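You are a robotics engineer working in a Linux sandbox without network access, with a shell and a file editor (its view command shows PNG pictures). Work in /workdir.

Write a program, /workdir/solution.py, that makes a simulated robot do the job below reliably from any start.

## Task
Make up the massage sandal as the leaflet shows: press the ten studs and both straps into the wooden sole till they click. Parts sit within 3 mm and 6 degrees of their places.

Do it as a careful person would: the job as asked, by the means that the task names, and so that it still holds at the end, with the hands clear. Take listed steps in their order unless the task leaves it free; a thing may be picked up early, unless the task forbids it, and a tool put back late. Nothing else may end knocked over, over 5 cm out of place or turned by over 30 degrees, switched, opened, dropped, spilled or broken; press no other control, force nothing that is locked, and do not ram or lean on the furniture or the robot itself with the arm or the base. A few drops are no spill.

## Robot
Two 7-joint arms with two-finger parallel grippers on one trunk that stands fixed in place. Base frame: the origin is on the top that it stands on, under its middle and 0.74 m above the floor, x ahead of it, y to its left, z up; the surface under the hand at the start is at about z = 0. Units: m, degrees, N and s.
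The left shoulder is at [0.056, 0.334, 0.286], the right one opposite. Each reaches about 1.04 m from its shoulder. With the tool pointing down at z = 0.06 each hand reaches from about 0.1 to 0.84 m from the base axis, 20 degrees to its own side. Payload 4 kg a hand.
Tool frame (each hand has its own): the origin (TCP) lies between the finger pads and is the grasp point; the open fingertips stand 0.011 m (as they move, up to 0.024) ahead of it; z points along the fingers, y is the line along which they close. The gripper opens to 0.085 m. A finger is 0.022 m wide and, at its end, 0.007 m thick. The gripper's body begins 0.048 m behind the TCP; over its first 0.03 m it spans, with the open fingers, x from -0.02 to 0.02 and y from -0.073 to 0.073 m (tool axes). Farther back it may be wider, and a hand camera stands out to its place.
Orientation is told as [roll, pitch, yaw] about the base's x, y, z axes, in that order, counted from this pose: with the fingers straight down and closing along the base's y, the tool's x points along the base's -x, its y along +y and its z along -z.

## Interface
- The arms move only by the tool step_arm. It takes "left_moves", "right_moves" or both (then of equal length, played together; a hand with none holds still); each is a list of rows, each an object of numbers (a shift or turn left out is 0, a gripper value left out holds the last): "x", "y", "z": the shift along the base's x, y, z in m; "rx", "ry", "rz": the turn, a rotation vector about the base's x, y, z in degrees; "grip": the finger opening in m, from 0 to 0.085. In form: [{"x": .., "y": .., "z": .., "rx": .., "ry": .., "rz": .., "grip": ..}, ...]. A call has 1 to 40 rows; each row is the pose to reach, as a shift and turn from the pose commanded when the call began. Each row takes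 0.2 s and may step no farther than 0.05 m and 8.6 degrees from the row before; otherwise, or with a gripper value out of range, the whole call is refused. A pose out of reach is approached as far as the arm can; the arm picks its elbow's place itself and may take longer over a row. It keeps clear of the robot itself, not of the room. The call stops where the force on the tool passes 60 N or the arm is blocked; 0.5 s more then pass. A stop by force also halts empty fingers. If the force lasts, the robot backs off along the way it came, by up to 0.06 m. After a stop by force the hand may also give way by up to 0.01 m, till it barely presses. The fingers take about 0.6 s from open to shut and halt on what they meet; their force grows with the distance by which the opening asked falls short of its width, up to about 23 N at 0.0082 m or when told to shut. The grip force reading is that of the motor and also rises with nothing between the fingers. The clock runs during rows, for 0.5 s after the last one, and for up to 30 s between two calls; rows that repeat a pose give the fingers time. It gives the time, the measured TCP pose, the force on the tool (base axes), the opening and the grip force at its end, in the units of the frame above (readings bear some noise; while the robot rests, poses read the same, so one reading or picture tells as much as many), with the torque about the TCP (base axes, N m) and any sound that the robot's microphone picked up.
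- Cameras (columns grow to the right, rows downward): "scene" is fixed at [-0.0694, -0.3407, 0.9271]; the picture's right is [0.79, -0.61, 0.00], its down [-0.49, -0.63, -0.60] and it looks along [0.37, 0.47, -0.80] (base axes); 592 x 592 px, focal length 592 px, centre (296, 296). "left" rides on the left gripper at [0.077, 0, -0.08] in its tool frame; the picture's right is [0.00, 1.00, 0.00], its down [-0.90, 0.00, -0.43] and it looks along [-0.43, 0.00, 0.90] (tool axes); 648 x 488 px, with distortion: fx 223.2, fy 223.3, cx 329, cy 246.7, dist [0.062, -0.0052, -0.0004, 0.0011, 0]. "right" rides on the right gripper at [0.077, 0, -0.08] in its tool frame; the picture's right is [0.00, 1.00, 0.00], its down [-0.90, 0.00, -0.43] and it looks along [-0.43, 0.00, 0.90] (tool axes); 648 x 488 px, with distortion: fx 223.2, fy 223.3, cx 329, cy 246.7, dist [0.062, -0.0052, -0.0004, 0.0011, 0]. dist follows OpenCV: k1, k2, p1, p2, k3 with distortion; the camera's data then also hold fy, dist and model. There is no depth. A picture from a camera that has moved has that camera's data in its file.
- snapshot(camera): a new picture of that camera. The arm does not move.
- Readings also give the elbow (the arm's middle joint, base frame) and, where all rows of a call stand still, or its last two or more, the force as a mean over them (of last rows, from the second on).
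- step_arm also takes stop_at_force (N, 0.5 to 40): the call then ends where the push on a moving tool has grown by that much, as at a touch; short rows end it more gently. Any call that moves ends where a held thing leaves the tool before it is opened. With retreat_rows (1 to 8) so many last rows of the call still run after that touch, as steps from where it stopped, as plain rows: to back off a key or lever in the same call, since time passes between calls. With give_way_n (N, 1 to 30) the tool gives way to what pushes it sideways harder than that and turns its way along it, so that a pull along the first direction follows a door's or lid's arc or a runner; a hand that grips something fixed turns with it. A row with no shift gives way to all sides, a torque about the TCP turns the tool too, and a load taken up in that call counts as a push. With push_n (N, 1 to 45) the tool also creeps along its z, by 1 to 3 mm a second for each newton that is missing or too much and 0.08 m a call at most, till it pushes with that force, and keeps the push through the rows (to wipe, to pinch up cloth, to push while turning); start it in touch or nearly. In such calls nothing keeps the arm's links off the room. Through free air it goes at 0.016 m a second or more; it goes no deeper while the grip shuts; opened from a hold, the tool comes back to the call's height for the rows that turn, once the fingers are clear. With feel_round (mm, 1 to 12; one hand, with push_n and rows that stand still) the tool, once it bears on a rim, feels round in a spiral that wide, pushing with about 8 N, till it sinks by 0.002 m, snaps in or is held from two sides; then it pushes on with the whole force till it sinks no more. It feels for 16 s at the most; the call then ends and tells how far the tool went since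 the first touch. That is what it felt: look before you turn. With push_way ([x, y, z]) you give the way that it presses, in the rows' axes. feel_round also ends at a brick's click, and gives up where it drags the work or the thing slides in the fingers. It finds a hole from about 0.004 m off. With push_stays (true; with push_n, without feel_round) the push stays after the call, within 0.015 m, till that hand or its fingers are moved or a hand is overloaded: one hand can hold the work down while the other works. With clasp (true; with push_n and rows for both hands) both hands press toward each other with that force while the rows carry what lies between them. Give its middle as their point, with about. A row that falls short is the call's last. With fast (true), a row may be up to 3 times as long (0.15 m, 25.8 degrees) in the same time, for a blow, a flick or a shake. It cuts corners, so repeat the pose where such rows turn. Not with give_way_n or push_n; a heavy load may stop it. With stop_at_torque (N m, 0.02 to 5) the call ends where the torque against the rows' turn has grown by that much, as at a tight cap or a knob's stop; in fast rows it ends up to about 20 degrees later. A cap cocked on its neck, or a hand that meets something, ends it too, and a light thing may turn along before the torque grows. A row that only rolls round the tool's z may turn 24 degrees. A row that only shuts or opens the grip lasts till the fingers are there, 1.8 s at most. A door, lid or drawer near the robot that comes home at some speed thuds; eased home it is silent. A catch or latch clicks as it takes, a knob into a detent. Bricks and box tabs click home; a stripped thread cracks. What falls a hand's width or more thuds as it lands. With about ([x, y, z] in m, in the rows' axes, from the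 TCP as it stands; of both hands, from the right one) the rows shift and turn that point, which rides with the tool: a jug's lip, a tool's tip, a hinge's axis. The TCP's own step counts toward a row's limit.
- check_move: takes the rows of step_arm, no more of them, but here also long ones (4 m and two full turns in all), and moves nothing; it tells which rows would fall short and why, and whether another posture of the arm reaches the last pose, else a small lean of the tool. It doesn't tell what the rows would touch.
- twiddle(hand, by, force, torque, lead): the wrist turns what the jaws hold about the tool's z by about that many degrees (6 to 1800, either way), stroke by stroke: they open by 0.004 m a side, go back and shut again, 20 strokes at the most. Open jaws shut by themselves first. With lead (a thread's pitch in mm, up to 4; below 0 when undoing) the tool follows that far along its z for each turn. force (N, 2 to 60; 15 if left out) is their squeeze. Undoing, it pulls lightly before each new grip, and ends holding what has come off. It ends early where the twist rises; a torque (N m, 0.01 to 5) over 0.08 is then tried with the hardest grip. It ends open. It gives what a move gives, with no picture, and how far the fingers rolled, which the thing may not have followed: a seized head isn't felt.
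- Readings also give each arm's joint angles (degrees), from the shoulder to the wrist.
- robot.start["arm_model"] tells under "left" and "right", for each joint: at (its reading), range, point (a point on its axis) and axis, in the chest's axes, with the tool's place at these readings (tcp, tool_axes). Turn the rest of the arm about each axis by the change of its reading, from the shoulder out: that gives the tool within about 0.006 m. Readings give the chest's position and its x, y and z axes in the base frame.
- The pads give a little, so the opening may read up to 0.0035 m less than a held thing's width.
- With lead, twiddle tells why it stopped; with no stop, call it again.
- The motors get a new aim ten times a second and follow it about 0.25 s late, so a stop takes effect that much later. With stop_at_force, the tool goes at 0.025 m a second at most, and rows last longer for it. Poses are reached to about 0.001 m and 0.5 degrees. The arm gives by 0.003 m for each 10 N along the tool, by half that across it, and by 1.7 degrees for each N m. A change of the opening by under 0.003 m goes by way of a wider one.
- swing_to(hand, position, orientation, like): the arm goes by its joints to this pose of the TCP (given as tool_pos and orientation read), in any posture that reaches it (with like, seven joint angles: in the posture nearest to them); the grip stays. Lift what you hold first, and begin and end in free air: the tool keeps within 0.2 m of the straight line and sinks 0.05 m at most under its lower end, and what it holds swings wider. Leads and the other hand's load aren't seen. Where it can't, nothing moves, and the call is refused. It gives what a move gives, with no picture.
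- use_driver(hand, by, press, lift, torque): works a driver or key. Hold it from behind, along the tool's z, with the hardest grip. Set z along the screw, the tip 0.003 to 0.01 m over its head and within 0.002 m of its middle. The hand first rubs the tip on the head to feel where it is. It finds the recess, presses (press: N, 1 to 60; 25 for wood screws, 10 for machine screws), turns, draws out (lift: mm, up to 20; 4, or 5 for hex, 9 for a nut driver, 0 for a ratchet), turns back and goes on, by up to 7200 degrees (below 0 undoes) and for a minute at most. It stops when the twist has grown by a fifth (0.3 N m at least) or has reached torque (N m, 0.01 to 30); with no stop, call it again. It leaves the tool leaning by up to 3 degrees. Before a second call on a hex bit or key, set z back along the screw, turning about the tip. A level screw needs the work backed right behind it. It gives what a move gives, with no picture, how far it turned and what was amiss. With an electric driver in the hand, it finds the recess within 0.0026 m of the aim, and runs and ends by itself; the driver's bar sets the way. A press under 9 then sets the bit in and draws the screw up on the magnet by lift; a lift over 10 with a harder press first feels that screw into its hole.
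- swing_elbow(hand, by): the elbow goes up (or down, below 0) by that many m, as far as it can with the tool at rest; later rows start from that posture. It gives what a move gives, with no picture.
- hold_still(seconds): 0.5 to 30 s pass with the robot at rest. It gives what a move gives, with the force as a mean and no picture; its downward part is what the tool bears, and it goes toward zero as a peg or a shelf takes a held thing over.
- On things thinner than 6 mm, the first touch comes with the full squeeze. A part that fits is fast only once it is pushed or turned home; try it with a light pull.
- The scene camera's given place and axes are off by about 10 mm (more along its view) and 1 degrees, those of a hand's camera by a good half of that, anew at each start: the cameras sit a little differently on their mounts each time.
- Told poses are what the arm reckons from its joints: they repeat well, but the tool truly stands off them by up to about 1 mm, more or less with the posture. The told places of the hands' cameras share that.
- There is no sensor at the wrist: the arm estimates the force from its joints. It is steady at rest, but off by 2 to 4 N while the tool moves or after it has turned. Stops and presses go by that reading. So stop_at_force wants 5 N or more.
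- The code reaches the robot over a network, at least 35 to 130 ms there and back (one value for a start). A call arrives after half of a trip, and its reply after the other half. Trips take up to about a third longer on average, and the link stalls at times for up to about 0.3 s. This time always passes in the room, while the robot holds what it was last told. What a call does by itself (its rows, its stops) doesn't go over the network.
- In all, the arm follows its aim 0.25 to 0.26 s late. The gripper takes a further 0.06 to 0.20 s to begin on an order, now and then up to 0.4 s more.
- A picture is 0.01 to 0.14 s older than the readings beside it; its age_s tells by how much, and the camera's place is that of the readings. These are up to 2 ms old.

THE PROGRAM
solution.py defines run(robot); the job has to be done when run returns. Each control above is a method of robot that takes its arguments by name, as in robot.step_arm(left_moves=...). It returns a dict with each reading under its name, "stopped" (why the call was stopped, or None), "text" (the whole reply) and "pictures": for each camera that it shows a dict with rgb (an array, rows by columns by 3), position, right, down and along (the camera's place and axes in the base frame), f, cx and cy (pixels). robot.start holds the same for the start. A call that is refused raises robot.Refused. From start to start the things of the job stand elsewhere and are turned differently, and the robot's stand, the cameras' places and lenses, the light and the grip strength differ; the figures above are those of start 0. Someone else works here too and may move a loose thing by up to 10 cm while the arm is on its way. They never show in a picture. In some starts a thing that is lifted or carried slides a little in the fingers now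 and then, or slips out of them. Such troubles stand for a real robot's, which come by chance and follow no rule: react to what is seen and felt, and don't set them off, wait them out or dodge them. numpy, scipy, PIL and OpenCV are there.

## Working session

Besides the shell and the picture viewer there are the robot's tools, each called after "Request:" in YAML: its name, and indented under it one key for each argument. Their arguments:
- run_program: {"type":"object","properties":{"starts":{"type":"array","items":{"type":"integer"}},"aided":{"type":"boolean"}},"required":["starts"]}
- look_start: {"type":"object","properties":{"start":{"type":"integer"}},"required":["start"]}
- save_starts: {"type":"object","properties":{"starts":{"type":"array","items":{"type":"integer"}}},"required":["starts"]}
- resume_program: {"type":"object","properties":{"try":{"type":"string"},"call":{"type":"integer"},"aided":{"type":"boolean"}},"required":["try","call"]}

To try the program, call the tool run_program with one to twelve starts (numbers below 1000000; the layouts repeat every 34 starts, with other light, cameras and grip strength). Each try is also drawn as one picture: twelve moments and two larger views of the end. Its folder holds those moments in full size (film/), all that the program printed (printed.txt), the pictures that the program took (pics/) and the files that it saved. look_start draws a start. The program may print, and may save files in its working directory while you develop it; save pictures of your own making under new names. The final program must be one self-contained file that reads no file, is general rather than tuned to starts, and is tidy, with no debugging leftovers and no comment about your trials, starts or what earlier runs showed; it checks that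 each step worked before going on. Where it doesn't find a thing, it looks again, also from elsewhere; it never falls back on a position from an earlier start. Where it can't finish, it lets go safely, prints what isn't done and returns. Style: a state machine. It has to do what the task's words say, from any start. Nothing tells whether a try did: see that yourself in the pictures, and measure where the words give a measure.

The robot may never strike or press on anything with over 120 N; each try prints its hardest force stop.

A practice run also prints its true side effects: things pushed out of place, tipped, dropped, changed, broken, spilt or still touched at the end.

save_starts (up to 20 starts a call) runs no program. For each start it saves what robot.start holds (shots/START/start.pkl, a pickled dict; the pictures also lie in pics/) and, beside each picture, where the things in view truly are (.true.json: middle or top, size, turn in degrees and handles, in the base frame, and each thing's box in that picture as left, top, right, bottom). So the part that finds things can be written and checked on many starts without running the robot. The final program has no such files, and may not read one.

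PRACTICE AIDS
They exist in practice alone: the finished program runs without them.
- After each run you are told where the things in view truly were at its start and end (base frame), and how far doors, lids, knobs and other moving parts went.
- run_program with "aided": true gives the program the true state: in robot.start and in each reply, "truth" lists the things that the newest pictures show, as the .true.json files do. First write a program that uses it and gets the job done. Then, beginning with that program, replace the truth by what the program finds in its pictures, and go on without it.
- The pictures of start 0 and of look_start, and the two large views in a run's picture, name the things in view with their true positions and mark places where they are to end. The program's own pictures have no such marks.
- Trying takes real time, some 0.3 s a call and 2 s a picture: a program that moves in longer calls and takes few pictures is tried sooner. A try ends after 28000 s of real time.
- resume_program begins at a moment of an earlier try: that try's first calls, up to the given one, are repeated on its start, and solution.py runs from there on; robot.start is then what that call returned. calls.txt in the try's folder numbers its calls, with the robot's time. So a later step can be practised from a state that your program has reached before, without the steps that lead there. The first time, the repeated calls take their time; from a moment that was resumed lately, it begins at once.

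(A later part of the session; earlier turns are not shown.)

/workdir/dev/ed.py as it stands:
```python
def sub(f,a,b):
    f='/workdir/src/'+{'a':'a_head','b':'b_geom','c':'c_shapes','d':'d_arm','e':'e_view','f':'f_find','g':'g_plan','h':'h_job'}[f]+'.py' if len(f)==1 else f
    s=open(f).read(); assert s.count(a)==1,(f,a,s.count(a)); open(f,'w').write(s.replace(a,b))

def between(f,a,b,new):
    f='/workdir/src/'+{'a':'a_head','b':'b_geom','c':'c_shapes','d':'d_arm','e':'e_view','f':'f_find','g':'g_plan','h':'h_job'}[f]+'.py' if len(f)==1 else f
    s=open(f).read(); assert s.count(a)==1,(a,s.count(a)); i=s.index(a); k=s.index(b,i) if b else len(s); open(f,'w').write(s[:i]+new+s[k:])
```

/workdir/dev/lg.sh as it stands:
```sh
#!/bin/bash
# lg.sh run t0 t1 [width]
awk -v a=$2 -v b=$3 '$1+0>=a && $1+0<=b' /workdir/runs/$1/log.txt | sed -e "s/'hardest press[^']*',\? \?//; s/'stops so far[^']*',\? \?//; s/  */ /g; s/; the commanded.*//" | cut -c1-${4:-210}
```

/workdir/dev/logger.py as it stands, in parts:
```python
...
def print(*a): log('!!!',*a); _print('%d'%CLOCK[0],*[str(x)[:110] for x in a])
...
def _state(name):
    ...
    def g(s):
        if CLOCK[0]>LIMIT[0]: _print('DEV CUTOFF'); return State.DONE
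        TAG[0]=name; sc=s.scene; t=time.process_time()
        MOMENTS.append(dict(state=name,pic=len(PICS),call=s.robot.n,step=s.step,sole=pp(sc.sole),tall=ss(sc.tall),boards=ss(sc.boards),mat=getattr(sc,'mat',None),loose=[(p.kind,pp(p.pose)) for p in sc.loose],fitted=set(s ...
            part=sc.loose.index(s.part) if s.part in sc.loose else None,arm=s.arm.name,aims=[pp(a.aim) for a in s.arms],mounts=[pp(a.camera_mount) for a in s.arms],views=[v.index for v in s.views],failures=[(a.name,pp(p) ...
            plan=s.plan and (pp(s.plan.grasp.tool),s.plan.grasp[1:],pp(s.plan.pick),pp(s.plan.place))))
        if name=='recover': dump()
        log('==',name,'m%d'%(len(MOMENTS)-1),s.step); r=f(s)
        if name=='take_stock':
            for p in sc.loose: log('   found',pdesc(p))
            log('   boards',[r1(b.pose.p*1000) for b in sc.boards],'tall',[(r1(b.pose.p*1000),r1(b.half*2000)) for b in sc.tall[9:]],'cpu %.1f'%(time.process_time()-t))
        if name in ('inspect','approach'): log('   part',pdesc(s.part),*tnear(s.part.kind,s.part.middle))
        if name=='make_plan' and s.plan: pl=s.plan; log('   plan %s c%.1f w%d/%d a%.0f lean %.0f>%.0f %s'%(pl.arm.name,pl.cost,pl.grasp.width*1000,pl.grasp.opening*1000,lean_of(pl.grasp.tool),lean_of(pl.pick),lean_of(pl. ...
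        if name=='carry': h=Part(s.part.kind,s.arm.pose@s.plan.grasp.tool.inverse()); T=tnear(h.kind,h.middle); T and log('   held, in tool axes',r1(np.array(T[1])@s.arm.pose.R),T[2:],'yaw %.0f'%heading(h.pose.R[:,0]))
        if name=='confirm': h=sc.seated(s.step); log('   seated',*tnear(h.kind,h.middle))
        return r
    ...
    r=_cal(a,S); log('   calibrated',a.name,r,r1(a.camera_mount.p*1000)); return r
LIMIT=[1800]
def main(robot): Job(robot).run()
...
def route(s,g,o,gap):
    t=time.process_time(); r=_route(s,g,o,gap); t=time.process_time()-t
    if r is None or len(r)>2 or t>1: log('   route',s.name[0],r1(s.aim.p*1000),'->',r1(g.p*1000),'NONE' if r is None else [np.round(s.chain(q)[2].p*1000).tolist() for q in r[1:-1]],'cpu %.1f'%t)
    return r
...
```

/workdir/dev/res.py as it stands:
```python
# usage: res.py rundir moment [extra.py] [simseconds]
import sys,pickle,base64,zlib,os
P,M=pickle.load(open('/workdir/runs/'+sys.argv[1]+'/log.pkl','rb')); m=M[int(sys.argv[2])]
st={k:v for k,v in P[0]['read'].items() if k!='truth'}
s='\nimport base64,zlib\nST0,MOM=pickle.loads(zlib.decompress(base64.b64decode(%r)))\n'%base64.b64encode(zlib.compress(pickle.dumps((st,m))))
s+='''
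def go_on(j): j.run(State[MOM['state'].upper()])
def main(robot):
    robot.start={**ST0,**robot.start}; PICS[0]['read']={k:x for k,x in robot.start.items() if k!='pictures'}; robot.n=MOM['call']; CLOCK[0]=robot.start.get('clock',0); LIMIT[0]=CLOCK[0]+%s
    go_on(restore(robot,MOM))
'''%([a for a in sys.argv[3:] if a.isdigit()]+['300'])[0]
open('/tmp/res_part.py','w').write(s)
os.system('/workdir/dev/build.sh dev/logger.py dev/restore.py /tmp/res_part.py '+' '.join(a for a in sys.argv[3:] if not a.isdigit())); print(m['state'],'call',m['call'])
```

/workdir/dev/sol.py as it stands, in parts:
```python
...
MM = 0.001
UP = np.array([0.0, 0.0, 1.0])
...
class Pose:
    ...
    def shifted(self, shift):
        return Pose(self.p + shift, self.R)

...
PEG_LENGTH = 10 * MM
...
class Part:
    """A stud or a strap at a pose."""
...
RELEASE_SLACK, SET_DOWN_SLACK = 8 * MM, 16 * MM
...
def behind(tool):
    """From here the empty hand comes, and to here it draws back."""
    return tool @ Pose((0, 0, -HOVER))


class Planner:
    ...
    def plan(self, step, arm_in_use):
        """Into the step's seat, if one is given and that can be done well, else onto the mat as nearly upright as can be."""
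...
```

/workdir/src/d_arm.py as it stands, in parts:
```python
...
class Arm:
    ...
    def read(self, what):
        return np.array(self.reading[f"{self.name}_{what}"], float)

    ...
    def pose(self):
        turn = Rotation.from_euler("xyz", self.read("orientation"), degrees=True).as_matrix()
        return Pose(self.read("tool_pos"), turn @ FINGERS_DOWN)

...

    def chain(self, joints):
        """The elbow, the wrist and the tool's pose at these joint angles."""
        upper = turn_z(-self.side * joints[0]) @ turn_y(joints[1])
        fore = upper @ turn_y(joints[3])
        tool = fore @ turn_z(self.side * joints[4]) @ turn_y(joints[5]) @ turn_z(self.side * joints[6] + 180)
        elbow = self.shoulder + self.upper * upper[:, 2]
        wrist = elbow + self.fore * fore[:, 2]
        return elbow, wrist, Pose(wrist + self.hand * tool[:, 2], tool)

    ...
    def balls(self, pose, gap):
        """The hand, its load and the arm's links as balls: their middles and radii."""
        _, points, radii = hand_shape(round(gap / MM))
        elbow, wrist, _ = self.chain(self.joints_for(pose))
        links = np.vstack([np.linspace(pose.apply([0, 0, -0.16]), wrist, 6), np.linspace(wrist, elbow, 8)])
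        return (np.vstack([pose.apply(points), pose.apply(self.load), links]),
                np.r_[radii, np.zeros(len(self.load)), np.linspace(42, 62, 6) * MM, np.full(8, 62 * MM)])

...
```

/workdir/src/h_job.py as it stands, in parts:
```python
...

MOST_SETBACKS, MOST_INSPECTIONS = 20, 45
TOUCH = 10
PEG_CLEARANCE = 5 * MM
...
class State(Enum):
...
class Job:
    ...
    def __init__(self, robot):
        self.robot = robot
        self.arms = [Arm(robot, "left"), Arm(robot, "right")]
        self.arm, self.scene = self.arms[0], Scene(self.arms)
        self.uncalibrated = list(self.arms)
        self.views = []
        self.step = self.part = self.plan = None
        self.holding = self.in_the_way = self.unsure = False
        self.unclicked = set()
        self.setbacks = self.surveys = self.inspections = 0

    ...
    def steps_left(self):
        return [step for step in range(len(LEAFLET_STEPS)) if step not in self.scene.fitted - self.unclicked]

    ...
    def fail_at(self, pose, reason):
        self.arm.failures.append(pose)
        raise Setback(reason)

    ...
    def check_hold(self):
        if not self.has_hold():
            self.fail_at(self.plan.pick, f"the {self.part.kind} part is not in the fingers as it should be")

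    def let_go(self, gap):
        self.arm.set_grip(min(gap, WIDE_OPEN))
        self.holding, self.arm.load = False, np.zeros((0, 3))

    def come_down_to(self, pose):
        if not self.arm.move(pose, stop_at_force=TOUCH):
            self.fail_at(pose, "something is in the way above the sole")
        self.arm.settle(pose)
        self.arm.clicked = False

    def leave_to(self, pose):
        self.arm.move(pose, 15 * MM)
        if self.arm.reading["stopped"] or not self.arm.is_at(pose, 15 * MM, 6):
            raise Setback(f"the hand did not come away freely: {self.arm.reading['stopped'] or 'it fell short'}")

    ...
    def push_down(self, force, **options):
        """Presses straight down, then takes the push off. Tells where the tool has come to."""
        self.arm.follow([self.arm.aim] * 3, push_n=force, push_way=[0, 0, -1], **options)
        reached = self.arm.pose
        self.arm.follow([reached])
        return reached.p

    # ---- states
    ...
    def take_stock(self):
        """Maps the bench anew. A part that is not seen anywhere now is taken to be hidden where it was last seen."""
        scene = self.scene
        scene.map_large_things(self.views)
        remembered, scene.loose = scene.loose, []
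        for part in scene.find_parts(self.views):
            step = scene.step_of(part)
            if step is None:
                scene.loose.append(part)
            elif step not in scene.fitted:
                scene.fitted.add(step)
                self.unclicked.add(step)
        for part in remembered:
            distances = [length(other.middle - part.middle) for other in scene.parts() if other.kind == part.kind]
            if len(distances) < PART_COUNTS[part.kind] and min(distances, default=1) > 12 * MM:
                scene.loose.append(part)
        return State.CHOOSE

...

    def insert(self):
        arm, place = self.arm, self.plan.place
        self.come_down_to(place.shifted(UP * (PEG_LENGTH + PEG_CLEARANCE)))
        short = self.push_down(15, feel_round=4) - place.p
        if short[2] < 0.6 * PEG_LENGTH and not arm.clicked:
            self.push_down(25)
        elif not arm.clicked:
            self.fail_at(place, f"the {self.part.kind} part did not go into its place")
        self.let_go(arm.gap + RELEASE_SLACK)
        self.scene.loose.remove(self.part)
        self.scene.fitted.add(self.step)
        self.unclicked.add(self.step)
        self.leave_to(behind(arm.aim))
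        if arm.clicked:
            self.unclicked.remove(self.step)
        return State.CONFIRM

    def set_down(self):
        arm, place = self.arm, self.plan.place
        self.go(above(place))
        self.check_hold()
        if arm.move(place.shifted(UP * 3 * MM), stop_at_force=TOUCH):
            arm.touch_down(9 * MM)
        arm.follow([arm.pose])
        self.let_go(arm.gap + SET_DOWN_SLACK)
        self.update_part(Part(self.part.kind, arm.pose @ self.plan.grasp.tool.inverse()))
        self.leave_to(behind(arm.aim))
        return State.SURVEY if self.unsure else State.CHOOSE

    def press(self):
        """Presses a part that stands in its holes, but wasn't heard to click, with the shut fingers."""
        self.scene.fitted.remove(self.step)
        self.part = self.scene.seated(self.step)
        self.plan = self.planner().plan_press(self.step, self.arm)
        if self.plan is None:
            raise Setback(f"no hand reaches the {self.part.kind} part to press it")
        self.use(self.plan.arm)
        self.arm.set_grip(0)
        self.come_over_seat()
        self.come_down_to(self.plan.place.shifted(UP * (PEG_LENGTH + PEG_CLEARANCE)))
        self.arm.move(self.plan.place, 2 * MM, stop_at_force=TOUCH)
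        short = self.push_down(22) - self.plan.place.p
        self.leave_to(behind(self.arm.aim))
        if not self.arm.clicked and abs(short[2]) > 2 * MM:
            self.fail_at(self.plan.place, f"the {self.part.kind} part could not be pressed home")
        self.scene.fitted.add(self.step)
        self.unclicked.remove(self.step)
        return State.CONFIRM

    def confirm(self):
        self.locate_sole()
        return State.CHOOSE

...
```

```bash
cd /workdir; dev/lg.sh 022_start53 551 1180 230 | grep -E "part |plan |!!!|== (pick|set_down)|held|stopped" | cut -c1-200
```

```text
 575.2 part black [373.2, -218.6, 27.5] tilt 0 az 0 yaw 8 floor 0.0 TRUE d [0.8, -1.4, 0.5] 98.0 0
 575.2 == make_plan m89 10
 575.2 plan left c17.4 w5/18 a48 lean 48>48 [501.8, 569.3, 45.8] cpu 0.9
 595.1 part black [373.2, -218.6, 27.5] tilt 0 az 0 yaw 8 floor 0.0 TRUE d [0.8, -1.4, 0.5] 98.0 0
 595.1 == pick m91 10
 600.9 == set_down m92 10
 640.3 part black [567.6, 567.7, 13.0] tilt 90 az -26 yaw 64 floor -0.0 TRUE d [-0.6, 1.3, 0.0] -27.0 90
 640.3 == make_plan m95 10
 640.3 plan left c16.8 w5/18 a64 lean 33>64 [552.0, 614.2, 43.0] cpu 0.6
 649.0 part black [567.6, 567.7, 13.0] tilt 90 az -26 yaw 64 floor -0.0 TRUE d [-0.6, 1.3, 0.0] -27.0 90
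 649.0 == pick m97 10
 654.8 == set_down m98 10
 696.9 part black [582.5, 574.3, 13.0] tilt 90 az -12 yaw 78 floor -0.0 TRUE d [-0.5, 0.7, -0.0] 167.0 90
 696.9 == make_plan m101 10
 696.9 plan left c26.1 w5/18 a90 lean 0>0 [540.7, 590.7, 40.1] cpu 5.6
 706.8 part black [582.5, 574.3, 13.0] tilt 90 az -12 yaw 78 floor -0.0 TRUE d [-0.5, 0.7, -0.0] 167.0 90
 706.8 == pick m103 10
 712.9 == set_down m104 10
 742.0 part black [563.3, 571.9, 13.0] tilt 90 az 91 yaw -179 floor -0.0 TRUE d [-0.3, -0.9, 0.0] -81.0 90
 742.0 == make_plan m107 10
 742.0 plan left c10.9 w8/21 a45 lean 45>45 [586.7, 618.2, 28.3] cpu 0.4
 749.7 part black [563.3, 571.9, 13.0] tilt 90 az 91 yaw -179 floor -0.0 TRUE d [-0.3, -0.9, 0.0] -81.0 90
 749.7 == pick m109 10
 757.6 == set_down m110 10
 788.9 part black [578.2, 548.3, 13.0] tilt 90 az -60 yaw 30 floor 0.0 TRUE d [-0.2, 0.7, -0.0] 114.0 90
 788.9 == make_plan m113 10
 788.9 plan left c26.3 w5/18 a90 lean 0>0 [529.1, 580.7, 40.1] cpu 6.3
 799.5 part black [578.2, 548.3, 13.0] tilt 90 az -60 yaw 30 floor 0.0 TRUE d [-0.2, 0.7, -0.0] 114.0 90
 799.5 == pick m115 10
 806.4 == set_down m116 10
 836.9 part black [564.0, 570.5, 13.0] tilt 90 az 92 yaw -178 floor 0.0 TRUE d [-0.0, -0.5, 0.0] -80.0 90
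 836.9 == make_plan m119 10
 836.9 plan left c10.9 w8/21 a45 lean 45>45 [586.7, 618.2, 28.3] cpu 0.5
 843.3 part black [564.0, 570.5, 13.0] tilt 90 az 92 yaw -178 floor 0.0 TRUE d [-0.0, -0.5, 0.0] -80.0 90
 843.3 == pick m121 10
 850.2 == set_down m122 10
 855.5 !!! SET_DOWN: the black part is not in the fingers as it should be
 856.5 #413 l 1 [587.3, 619.8, 78.7] err [0.0, -0.4, -0.4] 0.1 F [-3.2, -3.8, 1.0] gap 0.0 j3 -30 ['stopped in row 1 (left hand): the held thing left the tool
 951.2 part black [600.4, 433.5, 13.0] tilt 90 az 7 yaw 97 floor 0.0 TRUE d [-0.4, 0.5, -0.0] -124.0 90
 951.2 == make_plan m128 10
 951.2 plan left c26.2 w5/18 a90 lean 0>0 [522.6, 551.6, 40.1] cpu 1.9
 957.0 part black [600.4, 433.5, 13.0] tilt 90 az 7 yaw 97 floor 0.0 TRUE d [-0.4, 0.5, -0.0] -124.0 90
 957.0 == pick m130 10
 961.3 !!! PICK: the black part is not in the fingers as it should be
1052.2 part black [596.5, 431.4, 13.0] tilt 90 az 2 yaw 92 floor 0.0 TRUE d [-0.5, 0.6, -0.0] -166.0 90
1052.2 == make_plan m136 10
1052.2 plan left c26.6 w5/18 a90 lean 0>0 [539.0, 546.1, 40.1] cpu 1.2
1059.4 part black [596.5, 431.4, 13.0] tilt 90 az 2 yaw 92 floor 0.0 TRUE d [-0.5, 0.6, -0.0] -166.0 90
1059.4 == pick m138 10
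1065.1 == set_down m139 10
1097.0 part black [564.0, 571.6, 13.0] tilt 90 az 150 yaw -120 floor 0.0 TRUE d [1.0, 0.4, 0.0] -19.0 90
1097.0 == make_plan m142 10
1097.0 plan left c11.5 w8/21 a45 lean 45>45 [512.6, 575.4, 28.3] cpu 0.5
1102.8 part black [564.0, 571.6, 13.0] tilt 90 az 150 yaw -120 floor 0.0 TRUE d [1.0, 0.4, 0.0] -19.0 90
1102.8 == pick m144 10
1110.8 == set_down m145 10
1145.6 part black [563.7, 571.8, 27.5] tilt 0 az 0 yaw 30 floor 0.0 TRUE d [0.3, 0.2, 0.5] -60.0 0
1145.6 == make_plan m148 10
1145.6 plan left c0.5 w26/39 a0 lean 0>0 IN cpu 0.0
1149.8 part black [563.7, 571.8, 27.5] tilt 0 az 0 yaw 30 floor 0.0 TRUE d [0.3, 0.2, 0.5] -60.0 0
1149.8 == pick m150 10
1166.2 held, in tool axes [1.0, -0.3, -0.6] (-93.0, 0) yaw 178
1173.3 #561 l 3 [327.9, 103.3, 96.5] err [-0.6, 0.2, -15.0] 0.8 F [-0.2, -0.6, 1.1] gap 25.7 j3 -2 push_n=15 feel_r=4 ['the left tool went since the first touch: [-0.0006, 0.0006, -0.0087]', 'heard: s
```

View /workdir/runs/022_start53/film.png

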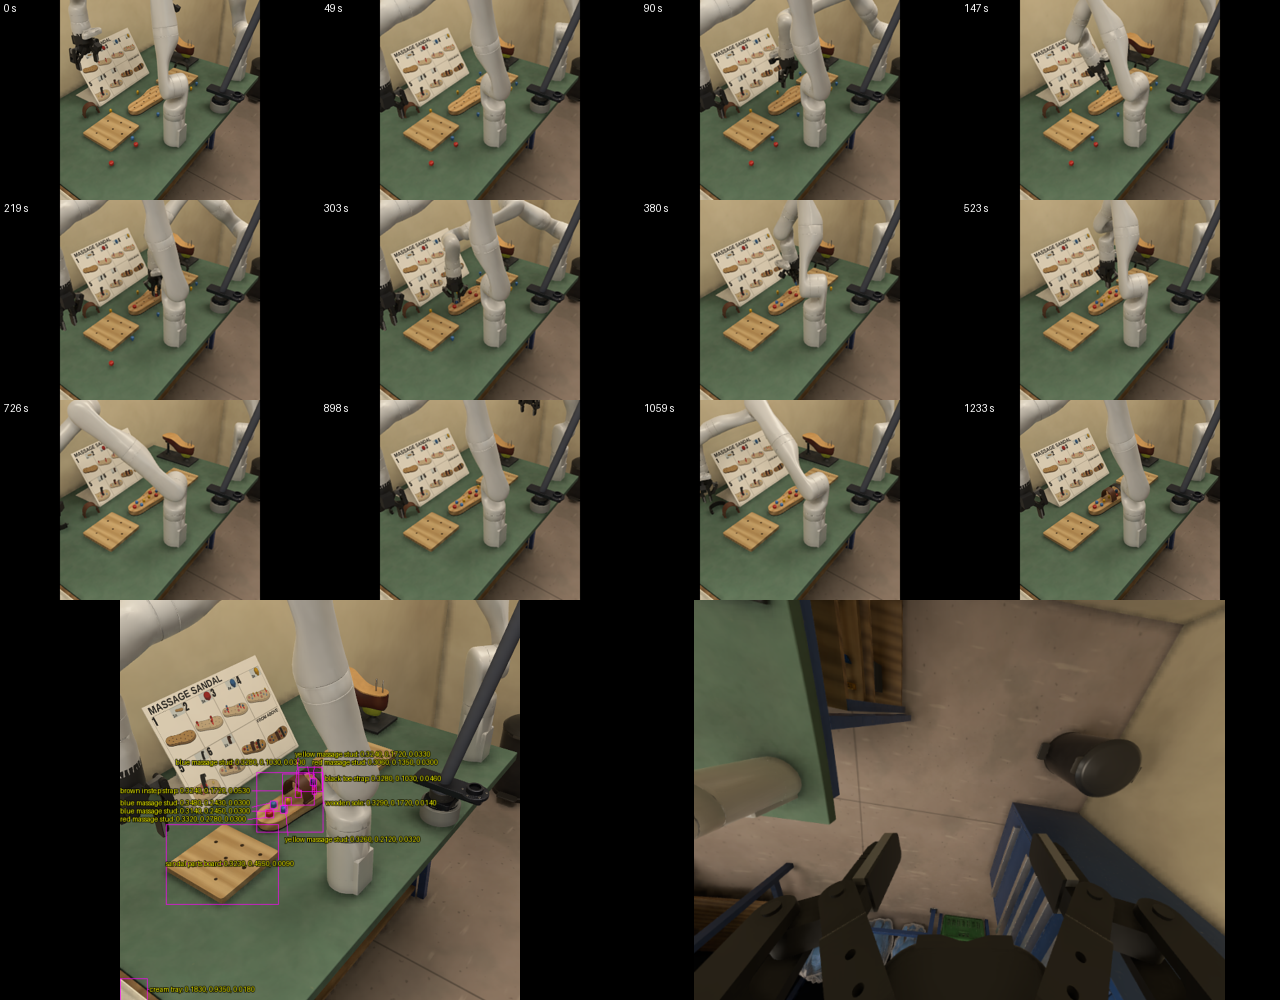

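```bash
cd /workdir; dev/lg.sh 022_start53 595 632 200 | grep -v "pic "; echo; dev/lg.sh 022_start53 749 780 200| grep -v "pic "; echo;  dev/lg.sh 022_start53 1102 1135 200| grep -v "pic "
```

```text
 595.1 #264 l 4 [363.1, -164.6, 77.8] err [-0.0, -0.3, -0.2] 0.2 F [-0.1, -0.6, -0.7] gap 18.5 j3 -5 
 595.1 likeness 0.92 1 
 595.1 part black [373.2, -218.6, 27.5] tilt 0 az 0 yaw 8 floor 0.0 TRUE d [0.8, -1.4, 0.5] 98.0 0
 595.1 == pick m91 10
 598.3 #266 l 4 [341.3, -195.0, 44.6] err [0.4, -0.6, 0.2] 0.2 F [0.2, 1.6, -0.4] gap 18.5 j3 -6 stop_a=10 
 599.3 #267 l 1 [341.3, -195.0, 44.6] err [0.4, -0.7, 0.7] 0.4 F [0.0, -0.3, 1.1] gap 5.0 j3 -6 
 600.9 #268 l 5 [341.3, -195.0, 94.6] err [-0.0, -0.2, 0.7] 0.2 F [0.4, 1.0, -0.5] gap 5.0 j3 -5 
 600.9 == set_down m92 10
 600.9 route l [341.3, -195.0, 94.6] -> [501.8, 569.3, 95.8] [[341.0, -195.0, 225.0], [412.0, 521.0, 380.0]] cpu 0.4
 608.7 #269 l 34 [492.0, 374.9, 337.5] err [0.0, 0.8, 0.0] 0.3 F [0.7, 0.5, -0.8] gap 5.0 j3 25 
 613.7 #270 l 22 [501.8, 569.3, 95.8] err [-0.2, 0.1, 0.2] 0.4 F [-1.3, -0.8, -2.0] gap 5.0 j3 21 
 616.3 #271 l 3 [501.8, 569.3, 48.8] err [-0.1, -0.4, -0.0] 0.4 F [0.3, -0.4, 3.1] gap 5.0 j3 20 stop_a=10 
 617.1 #272 l 1 [501.8, 569.3, 48.3] err [-0.0, -0.4, 0.9] 0.4 F [0.3, -0.2, 2.7] gap 5.0 j3 20 
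 617.9 #273 l 1 [501.8, 569.3, 47.8] err [-0.2, -0.4, 0.2] 0.4 F [0.6, 0.9, 2.6] gap 5.0 j3 20 
 618.6 #274 l 1 [501.8, 569.3, 47.3] err [-0.1, -0.4, 0.8] 0.4 F [0.7, 0.8, 2.7] gap 5.0 j3 20 
 619.4 #275 l 1 [501.8, 569.3, 46.8] err [0.3, -0.5, 0.3] 0.3 F [-0.5, 0.5, 1.6] gap 5.0 j3 20 
 620.2 #276 l 1 [501.8, 569.3, 46.3] err [0.2, -0.4, 0.7] 0.4 F [0.0, 0.4, 2.2] gap 5.0 j3 20 
 621.0 #277 l 1 [501.8, 569.3, 45.8] err [-0.0, -0.4, 0.5] 0.4 F [-0.8, -0.1, 3.0] gap 5.0 j3 20 
 621.7 #278 l 1 [501.8, 569.3, 45.3] err [0.1, -0.2, 0.5] 0.4 F [-0.8, 0.0, 3.4] gap 5.0 j3 20 
 622.5 #279 l 1 [501.8, 569.3, 44.8] err [-0.0, -0.2, 1.2] 0.3 F [-1.8, -0.1, 4.5] gap 5.0 j3 20 
 623.3 #280 l 1 [501.8, 569.3, 44.3] err [-0.0, -0.2, 1.7] 0.3 F [-1.4, -0.2, 4.6] gap 5.0 j3 20 
 624.1 #281 l 1 [501.8, 569.3, 43.8] err [-0.0, -0.1, 2.1] 0.4 F [-2.3, -0.3, 6.6] gap 5.0 j3 19 
 624.9 #282 l 1 [501.8, 569.2, 45.9] err [0.0, 0.1, 0.0] 0.1 F [-1.0, 0.8, 3.0] gap 5.0 j3 19 
 625.9 #283 l 1 [501.8, 569.2, 45.9] err [-0.1, 0.1, 0.0] 0.1 F [-1.0, 0.7, 2.1] gap 20.8 j3 19 
 627.4 #284 l 5 [490.8, 604.8, 79.2] err [-0.2, -0.3, 0.2] 0.1 F [-0.4, 1.6, 1.9] gap 20.8 j3 21 
 627.4 == choose m93 10
 627.4 == inspect m94 10
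 627.4 route l [490.8, 604.8, 79.2] -> [573.2, 716.8, 98.9] [[478.0, 626.0, 89.0]] cpu 0.1
 631.3 #285 l 11 [573.2, 716.8, 98.9] err [0.4, -0.2, -0.6] 0.2 F [1.6, 0.4, 3.5] gap 20.8 j3 38 

 749.7 #346 l 26 [519.8, 605.9, 77.0] err [-0.7, 0.2, 0.0] 0.2 F [1.5, 1.7, -0.6] gap 21.1 j3 0 
 749.7 likeness 0.88 1 
 749.7 part black [563.3, 571.9, 13.0] tilt 90 az 91 yaw -179 floor -0.0 TRUE d [-0.3, -0.9, 0.0] -81.0 90
 749.7 == pick m109 10
 752.9 #348 l 3 [520.5, 570.6, 41.6] err [-0.9, -0.1, 0.1] 0.3 F [0.0, 0.7, -0.3] gap 21.1 j3 0 stop_a=10 
 753.9 #349 l 2 [520.5, 570.6, 41.6] err [0.6, -0.2, -0.8] 0.2 F [0.4, 0.6, 0.5] gap 21.1 j3 0 
 754.8 #350 l 2 [520.5, 570.6, 41.6] err [0.0, 0.6, 0.4] 0.4 F [-0.4, 0.3, -0.1] gap 21.1 j3 0 
 756.0 #351 l 1 [520.5, 570.6, 41.6] err [-0.3, 0.6, 0.6] 0.4 F [0.0, 0.4, 0.1] gap 8.9 j3 0 
 757.6 #352 l 5 [520.5, 570.6, 91.6] err [-0.4, 0.8, 0.6] 0.4 F [0.3, -0.4, -1.0] gap 8.9 j3 0 
 757.6 == set_down m110 10
 762.9 #353 l 23 [586.7, 618.2, 78.3] err [-0.1, 0.7, 0.0] 0.4 F [-2.6, -2.8, 0.7] gap 8.9 j3 -40 
 765.5 #354 l 3 [586.7, 618.2, 31.3] err [-0.5, 0.3, 0.2] 0.5 F [-1.6, -0.7, 0.2] gap 8.9 j3 -39 stop_a=10 
 766.3 #355 l 1 [586.7, 618.2, 30.8] err [-0.5, 0.3, 0.9] 0.5 F [-1.6, -0.3, 0.2] gap 8.9 j3 -39 
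 767.1 #356 l 1 [586.7, 618.2, 30.3] err [-0.3, 0.2, 0.4] 0.5 F [-1.2, -0.4, -0.4] gap 8.9 j3 -39 
 767.9 #357 l 1 [586.7, 618.2, 29.8] err [-0.3, 0.2, 1.0] 0.5 F [-1.2, -0.5, -0.8] gap 8.9 j3 -39 
 768.6 #358 l 1 [586.7, 618.2, 29.3] err [-0.4, 0.4, 0.3] 0.5 F [-0.5, -0.7, -0.2] gap 8.9 j3 -39 
 769.4 #359 l 1 [586.7, 618.2, 28.8] err [-0.4, 0.4, 0.9] 0.5 F [-1.0, -0.8, 0.1] gap 8.9 j3 -39 
 770.2 #360 l 1 [586.7, 618.2, 28.3] err [-0.3, 0.1, 0.2] 0.5 F [-0.4, -0.9, 0.3] gap 8.9 j3 -39 
 771.0 #361 l 1 [586.7, 618.2, 27.8] err [-0.3, 0.1, 0.7] 0.5 F [-0.3, -1.1, 0.3] gap 8.9 j3 -39 
 771.8 #362 l 1 [586.7, 618.2, 27.3] err [-0.2, 0.3, 1.0] 0.4 F [-0.4, -0.9, 2.1] gap 8.9 j3 -39 
 772.5 #363 l 1 [586.7, 618.2, 26.8] err [-0.2, 0.3, 1.4] 0.5 F [-0.1, -0.9, 2.7] gap 8.9 j3 -39 
 773.3 #364 l 1 [586.7, 618.2, 26.3] err [-0.2, 0.3, 1.9] 0.5 F [-0.3, -1.0, 3.2] gap 8.9 j3 -39 
 774.1 #365 l 1 [586.7, 618.2, 25.8] err [-0.2, 0.4, 2.3] 0.5 F [-0.7, -1.0, 4.4] gap 8.9 j3 -39 
 774.9 #366 l 1 [586.5, 618.6, 28.1] err [-0.5, -0.1, 0.1] 0.5 F [-0.6, -0.3, 0.5] gap 8.9 j3 -39 
 775.9 #367 l 1 [586.5, 618.6, 28.1] err [0.5, 0.5, 0.1] 0.1 F [0.2, -0.1, 0.1] gap 24.8 j3 -39 
 777.5 #368 l 5 [568.7, 649.4, 63.3] err [-0.3, 1.1, 0.7] 0.1 F [-0.5, 0.5, 1.5] gap 24.8 j3 -40 
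 777.5 == choose m111 10
 777.5 == inspect m112 10
 777.5 route l [568.7, 649.4, 63.3] -> [429.5, 612.3, 99.0] [[430.0, 612.0, 129.0]] cpu 0.1
 779.5 #369 elbow raised [-27.1, 21.1, -4.3] None

1102.8 #518 l 15 [554.8, 626.1, 77.0] err [-0.4, -0.1, -0.7] 0.2 F [2.0, 1.2, -2.0] gap 20.8 j3 6 
1102.8 likeness 0.90 1 
1102.8 part black [564.0, 571.6, 13.0] tilt 90 az 150 yaw -120 floor 0.0 TRUE d [1.0, 0.4, 0.0] -19.0 90
1102.8 == pick m144 10
1106.0 #520 l 3 [585.5, 608.6, 41.6] err [-0.6, -0.9, -0.2] 0.2 F [0.3, 0.4, 1.6] gap 20.8 j3 4 stop_a=10 
1107.0 #521 l 2 [585.5, 608.6, 41.6] err [0.8, 0.3, 0.3] 0.2 F [0.2, 0.1, 0.8] gap 20.8 j3 4 
1108.1 #522 l 2 [585.5, 608.6, 41.6] err [-0.5, -0.0, -0.1] 0.4 F [0.5, 0.7, 0.2] gap 20.8 j3 4 
1109.3 #523 l 1 [585.5, 608.6, 41.6] err [-0.5, 0.2, -0.0] 0.4 F [-0.1, 1.1, -0.5] gap 8.9 j3 4 
1110.8 #524 l 5 [585.5, 608.6, 91.6] err [-0.1, 0.2, 0.1] 0.4 F [-0.8, -0.5, 0.3] gap 8.9 j3 6 
1110.8 == set_down m145 10
1110.8 route l [585.5, 608.6, 91.6] -> [512.6, 575.4, 78.3] [[513.0, 575.0, 208.0]] cpu 0.1
1118.3 #525 l 34 [512.6, 575.4, 78.3] err [-0.5, 0.2, -0.2] 0.7 F [-3.9, -1.7, 0.4] gap 8.9 j3 -27 
1119.1 #526 l 1 [512.6, 575.4, 78.3] err [-0.5, 0.1, -0.3] 0.3 F [-3.9, -3.0, -0.9] gap 8.9 j3 -27 
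1121.8 #527 l 3 [512.6, 575.4, 31.3] err [-0.5, -0.3, 0.0] 0.3 F [0.3, -0.1, 1.7] gap 8.9 j3 -27 stop_a=10 
1122.5 #528 l 1 [512.6, 575.4, 30.8] err [0.1, 0.1, -0.8] 0.3 F [0.6, 0.8, 1.6] gap 8.9 j3 -27 
1123.3 #529 l 1 [512.6, 575.4, 30.3] err [-0.3, -0.1, -0.8] 0.3 F [1.4, 1.2, 1.3] gap 8.9 j3 -27 
1124.1 #530 l 1 [512.6, 575.4, 29.8] err [-0.3, -0.1, -0.3] 0.3 F [1.1, 1.3, 2.0] gap 8.9 j3 -27 
1124.9 #531 l 1 [512.6, 575.4, 29.3] err [-0.3, -0.1, 0.2] 0.3 F [1.4, 1.3, 2.0] gap 8.9 j3 -27 
1125.7 #532 l 1 [512.6, 575.4, 28.8] err [-0.4, -0.0, -0.4] 0.3 F [1.1, 0.8, 3.3] gap 8.9 j3 -27 
1126.4 #533 l 1 [512.6, 575.4, 28.3] err [-0.4, -0.0, 0.2] 0.3 F [1.1, 0.6, 3.1] gap 8.9 j3 -27 
1127.2 #534 l 1 [512.6, 575.4, 27.8] err [-0.3, 0.1, -0.4] 0.3 F [1.6, 0.9, 1.8] gap 8.9 j3 -27 
1128.0 #535 l 1 [512.6, 575.4, 27.3] err [-0.3, 0.1, 0.2] 0.3 F [1.8, 0.8, 1.8] gap 8.9 j3 -27 
1128.8 #536 l 1 [512.6, 575.4, 26.8] err [-0.1, 0.2, 0.4] 0.4 F [2.2, 0.5, 2.7] gap 8.9 j3 -27 
1129.5 #537 l 1 [512.6, 575.4, 26.3] err [-0.2, 0.2, 0.9] 0.4 F [2.2, 0.6, 3.6] gap 8.9 j3 -27 
1130.3 #538 l 1 [512.6, 575.4, 25.8] err [-0.2, 0.2, 1.3] 0.5 F [2.0, 0.5, 4.4] gap 8.9 j3 -27 
1131.1 #539 l 1 [512.6, 575.4, 25.3] err [-0.2, 0.3, 1.8] 0.6 F [1.8, 0.7, 6.0] gap 8.9 j3 -27 
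1131.9 #540 l 1 [512.4, 575.7, 27.1] err [-0.4, 0.3, -0.5] 0.7 F [1.8, 0.7, 2.3] gap 8.9 j3 -27 
1132.9 #541 l 1 [512.4, 575.7, 27.1] err [-0.6, 0.5, -0.5] 0.4 F [1.5, -0.4, 1.5] gap 24.8 j3 -27 
1134.5 #542 l 5 [494.5, 606.6, 62.1] err [-0.8, 0.5, -0.3] 0.4 F [0.8, 1.3, 2.4] gap 24.8 j3 -26 
1134.5 == choose m146 10
1134.5 == inspect m147 10
1134.5 route l [494.5, 606.6, 62.1] -> [428.2, 612.4, 97.5] [[428.0, 612.0, 128.0]] cpu 0.1
```

```bash
cd /workdir; cat > /tmp/e.py <<'EOF'
exec(open('dev/ed.py').read())
sub('h',"MOST_SETBACKS, MOST_INSPECTIONS = 20, 45","MOST_SETBACKS, MOST_INSPECTIONS, MOST_PRESSES = 20, 45, 3")
sub('h',"        self.unclicked = set()\n","        self.presses_due = Counter()\n")
sub('h',"if step not in self.scene.fitted - self.unclicked]","if step not in self.scene.fitted or self.presses_due[step]]")
sub('h',"                self.unclicked.add(step)\n","                self.presses_due[step] = MOST_PRESSES\n")
between('h',"    def insert(self):","    def set_down(self):",'''    def insert(self):
        arm, place = self.arm, self.plan.place
        self.come_down_to(place.shifted(UP * (PEG_LENGTH + PEG_CLEARANCE)))
        self.check_hold()
        proud = self.push_down(15, feel_round=4)
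        if not arm.clicked:
            self.check_hold()
            if proud > 0.6 * PEG_LENGTH:
                self.fail_at(place, f"the {self.part.kind} part did not go into its place")
            self.push_down(25)
        self.let_go(arm.gap + RELEASE_SLACK)
        self.scene.loose.remove(self.part)
        self.scene.fitted.add(self.step)
        self.presses_due[self.step] = 0 if arm.clicked else MOST_PRESSES
        self.leave_to(behind(arm.aim))
        return State.CONFIRM

''')
between('h',"        short = self.push_down(22)","    def confirm(self):",'''        proud = self.push_down(22)
        self.leave_to(behind(self.arm.aim))
        if not self.arm.clicked and proud < -2 * MM:
            self.fail_at(self.plan.place, f"the fingers did not come to bear on the {self.part.kind} part")
        if not self.arm.clicked and proud > 2 * MM:
            self.part = Part(self.part.kind, self.part.pose.shifted(UP * proud))
            self.scene.loose.append(self.part)
            return State.INSPECT
        self.scene.fitted.add(self.step)
        self.presses_due[self.step] = 0 if self.arm.clicked else self.presses_due[self.step] - 1
        if not self.arm.clicked and not self.presses_due[self.step]:
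            print(f"The {self.part.kind} part is down to its full depth, but was not heard to click.")
        return State.CONFIRM

''')
sub('h','''Tells where the tool has come to."""''','''Tells how far above its planned place the tool has stayed."""''')
sub('h',"        return reached.p\n","        return reached.p[2] - self.plan.place.p[2]\n")
EOF
cat dev/ed.py; python /tmp/e.py; sed -i 's/self\.chain(/self.skeleton(/g; s/def chain(self/def skeleton(self/' src/d_arm.py; sed -i 's/s\.chain(/s.skeleton(/g; s/unclicked=set(s.unclicked)/presses_due=dict(s.presses_due)/' dev/logger.py; grep -n "chain(\|unclicked" src/* dev/*.py; cat dev/restore.py; grep -n "def insert" -A22 src/h_job.py
```

```text
def sub(f,a,b):
    f='/workdir/src/'+{'a':'a_head','b':'b_geom','c':'c_shapes','d':'d_arm','e':'e_view','f':'f_find','g':'g_plan','h':'h_job'}[f]+'.py' if len(f)==1 else f
    s=open(f).read(); assert s.count(a)==1,(f,a,s.count(a)); open(f,'w').write(s.replace(a,b))

def between(f,a,b,new):
    f='/workdir/src/'+{'a':'a_head','b':'b_geom','c':'c_shapes','d':'d_arm','e':'e_view','f':'f_find','g':'g_plan','h':'h_job'}[f]+'.py' if len(f)==1 else f
    s=open(f).read(); assert s.count(a)==1,(a,s.count(a)); i=s.index(a); k=s.index(b,i) if b else len(s); open(f,'w').write(s[:i]+new+s[k:])
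src/h_job.py:144:        for pose in chain([None], self.overviews()):
dev/e8.py:6:        e=R.chain(R.joints_for(R.pose))[0]; _print(t,r1(R.pose.p*1000),'J',np.round(R.read('joint angles')).tolist(),'elbow off',r1((R.read('elbow')-e)*1000),'F',r1(R.read('force')),R.reading['stopped'],'t',round(R.reading['clock'],1))
dev/restore.py:7:    A={a.name:a for a in j.arms}; j.arm=A[m['arm']]; [A[a].failures.append(PP(p)) for a,p in m['failures']]; j.unclicked=set(m.get('unclicked',())); sc.covered=m.get('covered',sc.covered)
dev/sol.py:369:    def chain(self, joints):
dev/sol.py:399:        elbow, wrist, _ = self.chain(self.joints_for(pose))
dev/sol.py:406:        elbow, wrist, tool = self.chain(self.joints_for(self.parking))
dev/sol.py:462:            poses = [self.chain(joints)[2] for joints in np.linspace(start, end, count + 1)]
dev/sol.py:542:            poses += self.sweep(start, end, (25 if len(self.load) else 45) * MM) + [self.chain(end)[2]]
dev/sol.py:553:        if length(self.read("elbow") - self.chain(self.joints_for(self.pose))[0]) > 0.08:
dev/sol.py:1347:        self.unclicked = set()
dev/sol.py:1364:        return [step for step in range(len(LEAFLET_STEPS)) if step not in self.scene.fitted - self.unclicked]
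dev/sol.py:1448:        for pose in chain([None], self.overviews()):
dev/sol.py:1542:                self.unclicked.add(step)
dev/sol.py:1636:        self.unclicked.add(self.step)
dev/sol.py:1639:            self.unclicked.remove(self.step)
dev/sol.py:1671:        self.unclicked.remove(self.step)

def PP(p): return p and Pose(*p)
def restore(robot,m):
    j=Job(robot); sc=j.scene; S=lambda L:[Solid(PP(p),s,r) for p,s,r in L]
    sc.sole,sc.tall,sc.boards,sc.mat,sc.fitted=PP(m['sole']),S(m['tall']),S(m['boards']),np.pad(m['mat'],((0,BENCH_SHAPE[0]-len(m['mat'])),(0,0))),set(m['fitted']); sc.bare=ndimage.binary_dilation(sc.mat,iterations=2); sc.loose=[Part(k,PP(p)) for k,p in m['loose']]
    j.part=None if m['part'] is None else sc.loose[m['part']]; j.step=m['step']; j.uncalibrated=[]
    A={a.name:a for a in j.arms}; j.arm=A[m['arm']]; [A[a].failures.append(PP(p)) for a,p in m['failures']]; j.unclicked=set(m.get('unclicked',())); sc.covered=m.get('covered',sc.covered)
    for a,aim,mo in zip(j.arms,m['aims'],m['mounts']): a.aim=PP(aim); a.camera_mount=PP(mo)
    if m['plan']:
        t,g,pk,pl=m['plan'][:4]; j.plan=Plan(0,j.arm,Grasp(PP(t),*(tuple(g)+(g[0],))[:4]),PP(pk),PP(pl),j.step is not None and length((PP(pl)@PP(t).inverse()).p-sc.seated(j.step).pose.p)<0.01)
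        if m['state'] in ('carry','insert','set_down'): j.holding=True; j.arm.load=j.plan.grasp.tool.local(np.vstack(j.part.shape.hulls))
    return j
321:    def insert(self):
322-        arm, place = self.arm, self.plan.place
323-        self.come_down_to(place.shifted(UP * (PEG_LENGTH + PEG_CLEARANCE)))
324-        self.check_hold()
325-        proud = self.push_down(15, feel_round=4)
326-        if not arm.clicked:
327-            self.check_hold()
328-            if proud > 0.6 * PEG_LENGTH:
329-                self.fail_at(place, f"the {self.part.kind} part did not go into its place")
330-            self.push_down(25)
331-        self.let_go(arm.gap + RELEASE_SLACK)
332-        self.scene.loose.remove(self.part)
333-        self.scene.fitted.add(self.step)
334-        self.presses_due[self.step] = 0 if arm.clicked else MOST_PRESSES
335-        self.leave_to(behind(arm.aim))
336-        return State.CONFIRM
337-
338-    def set_down(self):
339-        arm, place = self.arm, self.plan.place
340-        self.go(above(place))
341-        self.check_hold()
342-        if arm.move(place.shifted(UP * 3 * MM), stop_at_force=TOUCH):
343-            arm.touch_down(9 * MM)
```

```bash
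cd /workdir; sed -i "s/j.unclicked=set(m.get('unclicked',()))/j.presses_due=Counter(m.get('presses_due',{s:3 for s in m.get('unclicked',())}))/" dev/restore.py; cat dev/build.sh; python dev/res.py 022_start53 74 220
```

```text
#!/bin/bash
# usage: build.sh [extra files...]  -> dev/sol.py (pure) and solution.py (pure + extras)
cd /workdir; cat src/*.py > dev/sol.py; cat src/*.py "$@" > solution.py; python -m py_compile solution.py; rm -rf __pycache__
insert call 216
```

Request:
resume_program:
  try: "022_start53"
  call: 216
  aided: true

```text
start 53: the program ran to its end; ended at 720 s after 100 calls; force stops 0; side effects: none; picture: runs/023_start53/film.png
truly, at the start (base frame, m): wooden sole middle [0.33, 0.171, 0.014], turned -93.0 degrees; red massage stud middle [0.19, 0.105, 0.012], turned 61.0 degrees; blue massage stud middle [0.206, 0.442, 0.012], turned -150.0 degrees; blue massage stud middle [0.203, -0.112, 0.012], turned 175.0 degrees; yellow massage stud middle [0.426, 0.356, 0.014], turned -10.0 degrees; yellow massage stud middle [0.422, 0.15, 0.014], turned -150.0 degrees; red massage stud middle [0.18, 0.6, 0.012], turned -63.0 degrees; red massage stud middle [0.168, 0.462, 0.012], turned -169.0 degrees; blue massage stud middle [0.443, -0.088, 0.012], turned -15.0 degrees; yellow massage stud middle [0.201, -0.05, 0.014], turned -80.0 degrees; blue massage stud middle [0.215, 0.24, 0.012], turned 29.0 degrees; brown instep strap middle [0.494, 0.424, 0.035], turned 160.0 degrees; black toe strap middle [0.374, -0.22, 0.028], turned 98.0 degrees; sandal parts board middle [0.323, 0.455, 0.009], turned -90.0 degrees; sandal parts board middle [0.323, -0.095, 0.009], turned -90.0 degrees; sandal leaflet middle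 [0.605, 0.145, 0.133], turned -90.0 degrees
truly, at the end (base frame, m): wooden sole middle [0.329, 0.172, 0.014], turned -92.0 degrees; red massage stud middle [0.306, 0.135, 0.03], turned 60.0 degrees; blue massage stud middle [0.328, 0.103, 0.03], turned -94.0 degrees; blue massage stud middle [0.314, 0.245, 0.03], turned -168.0 degrees; yellow massage stud middle [0.345, 0.064, 0.032], turned -164.0 degrees; yellow massage stud middle [0.324, 0.172, 0.032], turned 151.0 degrees; red massage stud middle [0.348, 0.133, 0.03], turned -72.0 degrees; red massage stud middle [0.333, 0.278, 0.03], turned 174.0 degrees; blue massage stud middle [0.311, 0.071, 0.03], turned 48.0 degrees; yellow massage stud middle [0.326, 0.212, 0.032], turned -7.0 degrees; blue massage stud middle [0.348, 0.243, 0.03], turned -33.0 degrees; brown instep strap middle [0.494, 0.424, 0.035], turned 160.0 degrees; black toe strap middle [0.374, -0.22, 0.028], turned 98.0 degrees; sandal parts board middle [0.323, -0.095, 0.009], turned -90.0 degrees; sandal leaflet middle [0.605, 0.145, 0.133], turned -90.0 degrees; sandal parts board middle [0.323, 0.455, 0.009], turned -90.0 degrees
495 INSERT: the yellow part is not in the fingers as it should be
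DEV CUTOFF
720 Not done: these parts are not pressed in: black, brown.
rss 236 MB cpu 29
```

```bash
cd /workdir; sed -i 's/LIMIT=\[1800\]/LIMIT=[2400]/' dev/logger.py; dev/build.sh dev/logger.py; free -m; df -h /workdir | tail -1
```

```text
               total        used        free      shared  buff/cache   available
Mem:            3984         369        3616          13         237        3615
Swap:              0           0           0
/dev/vda        252G  4.8G   77G   6% /
```

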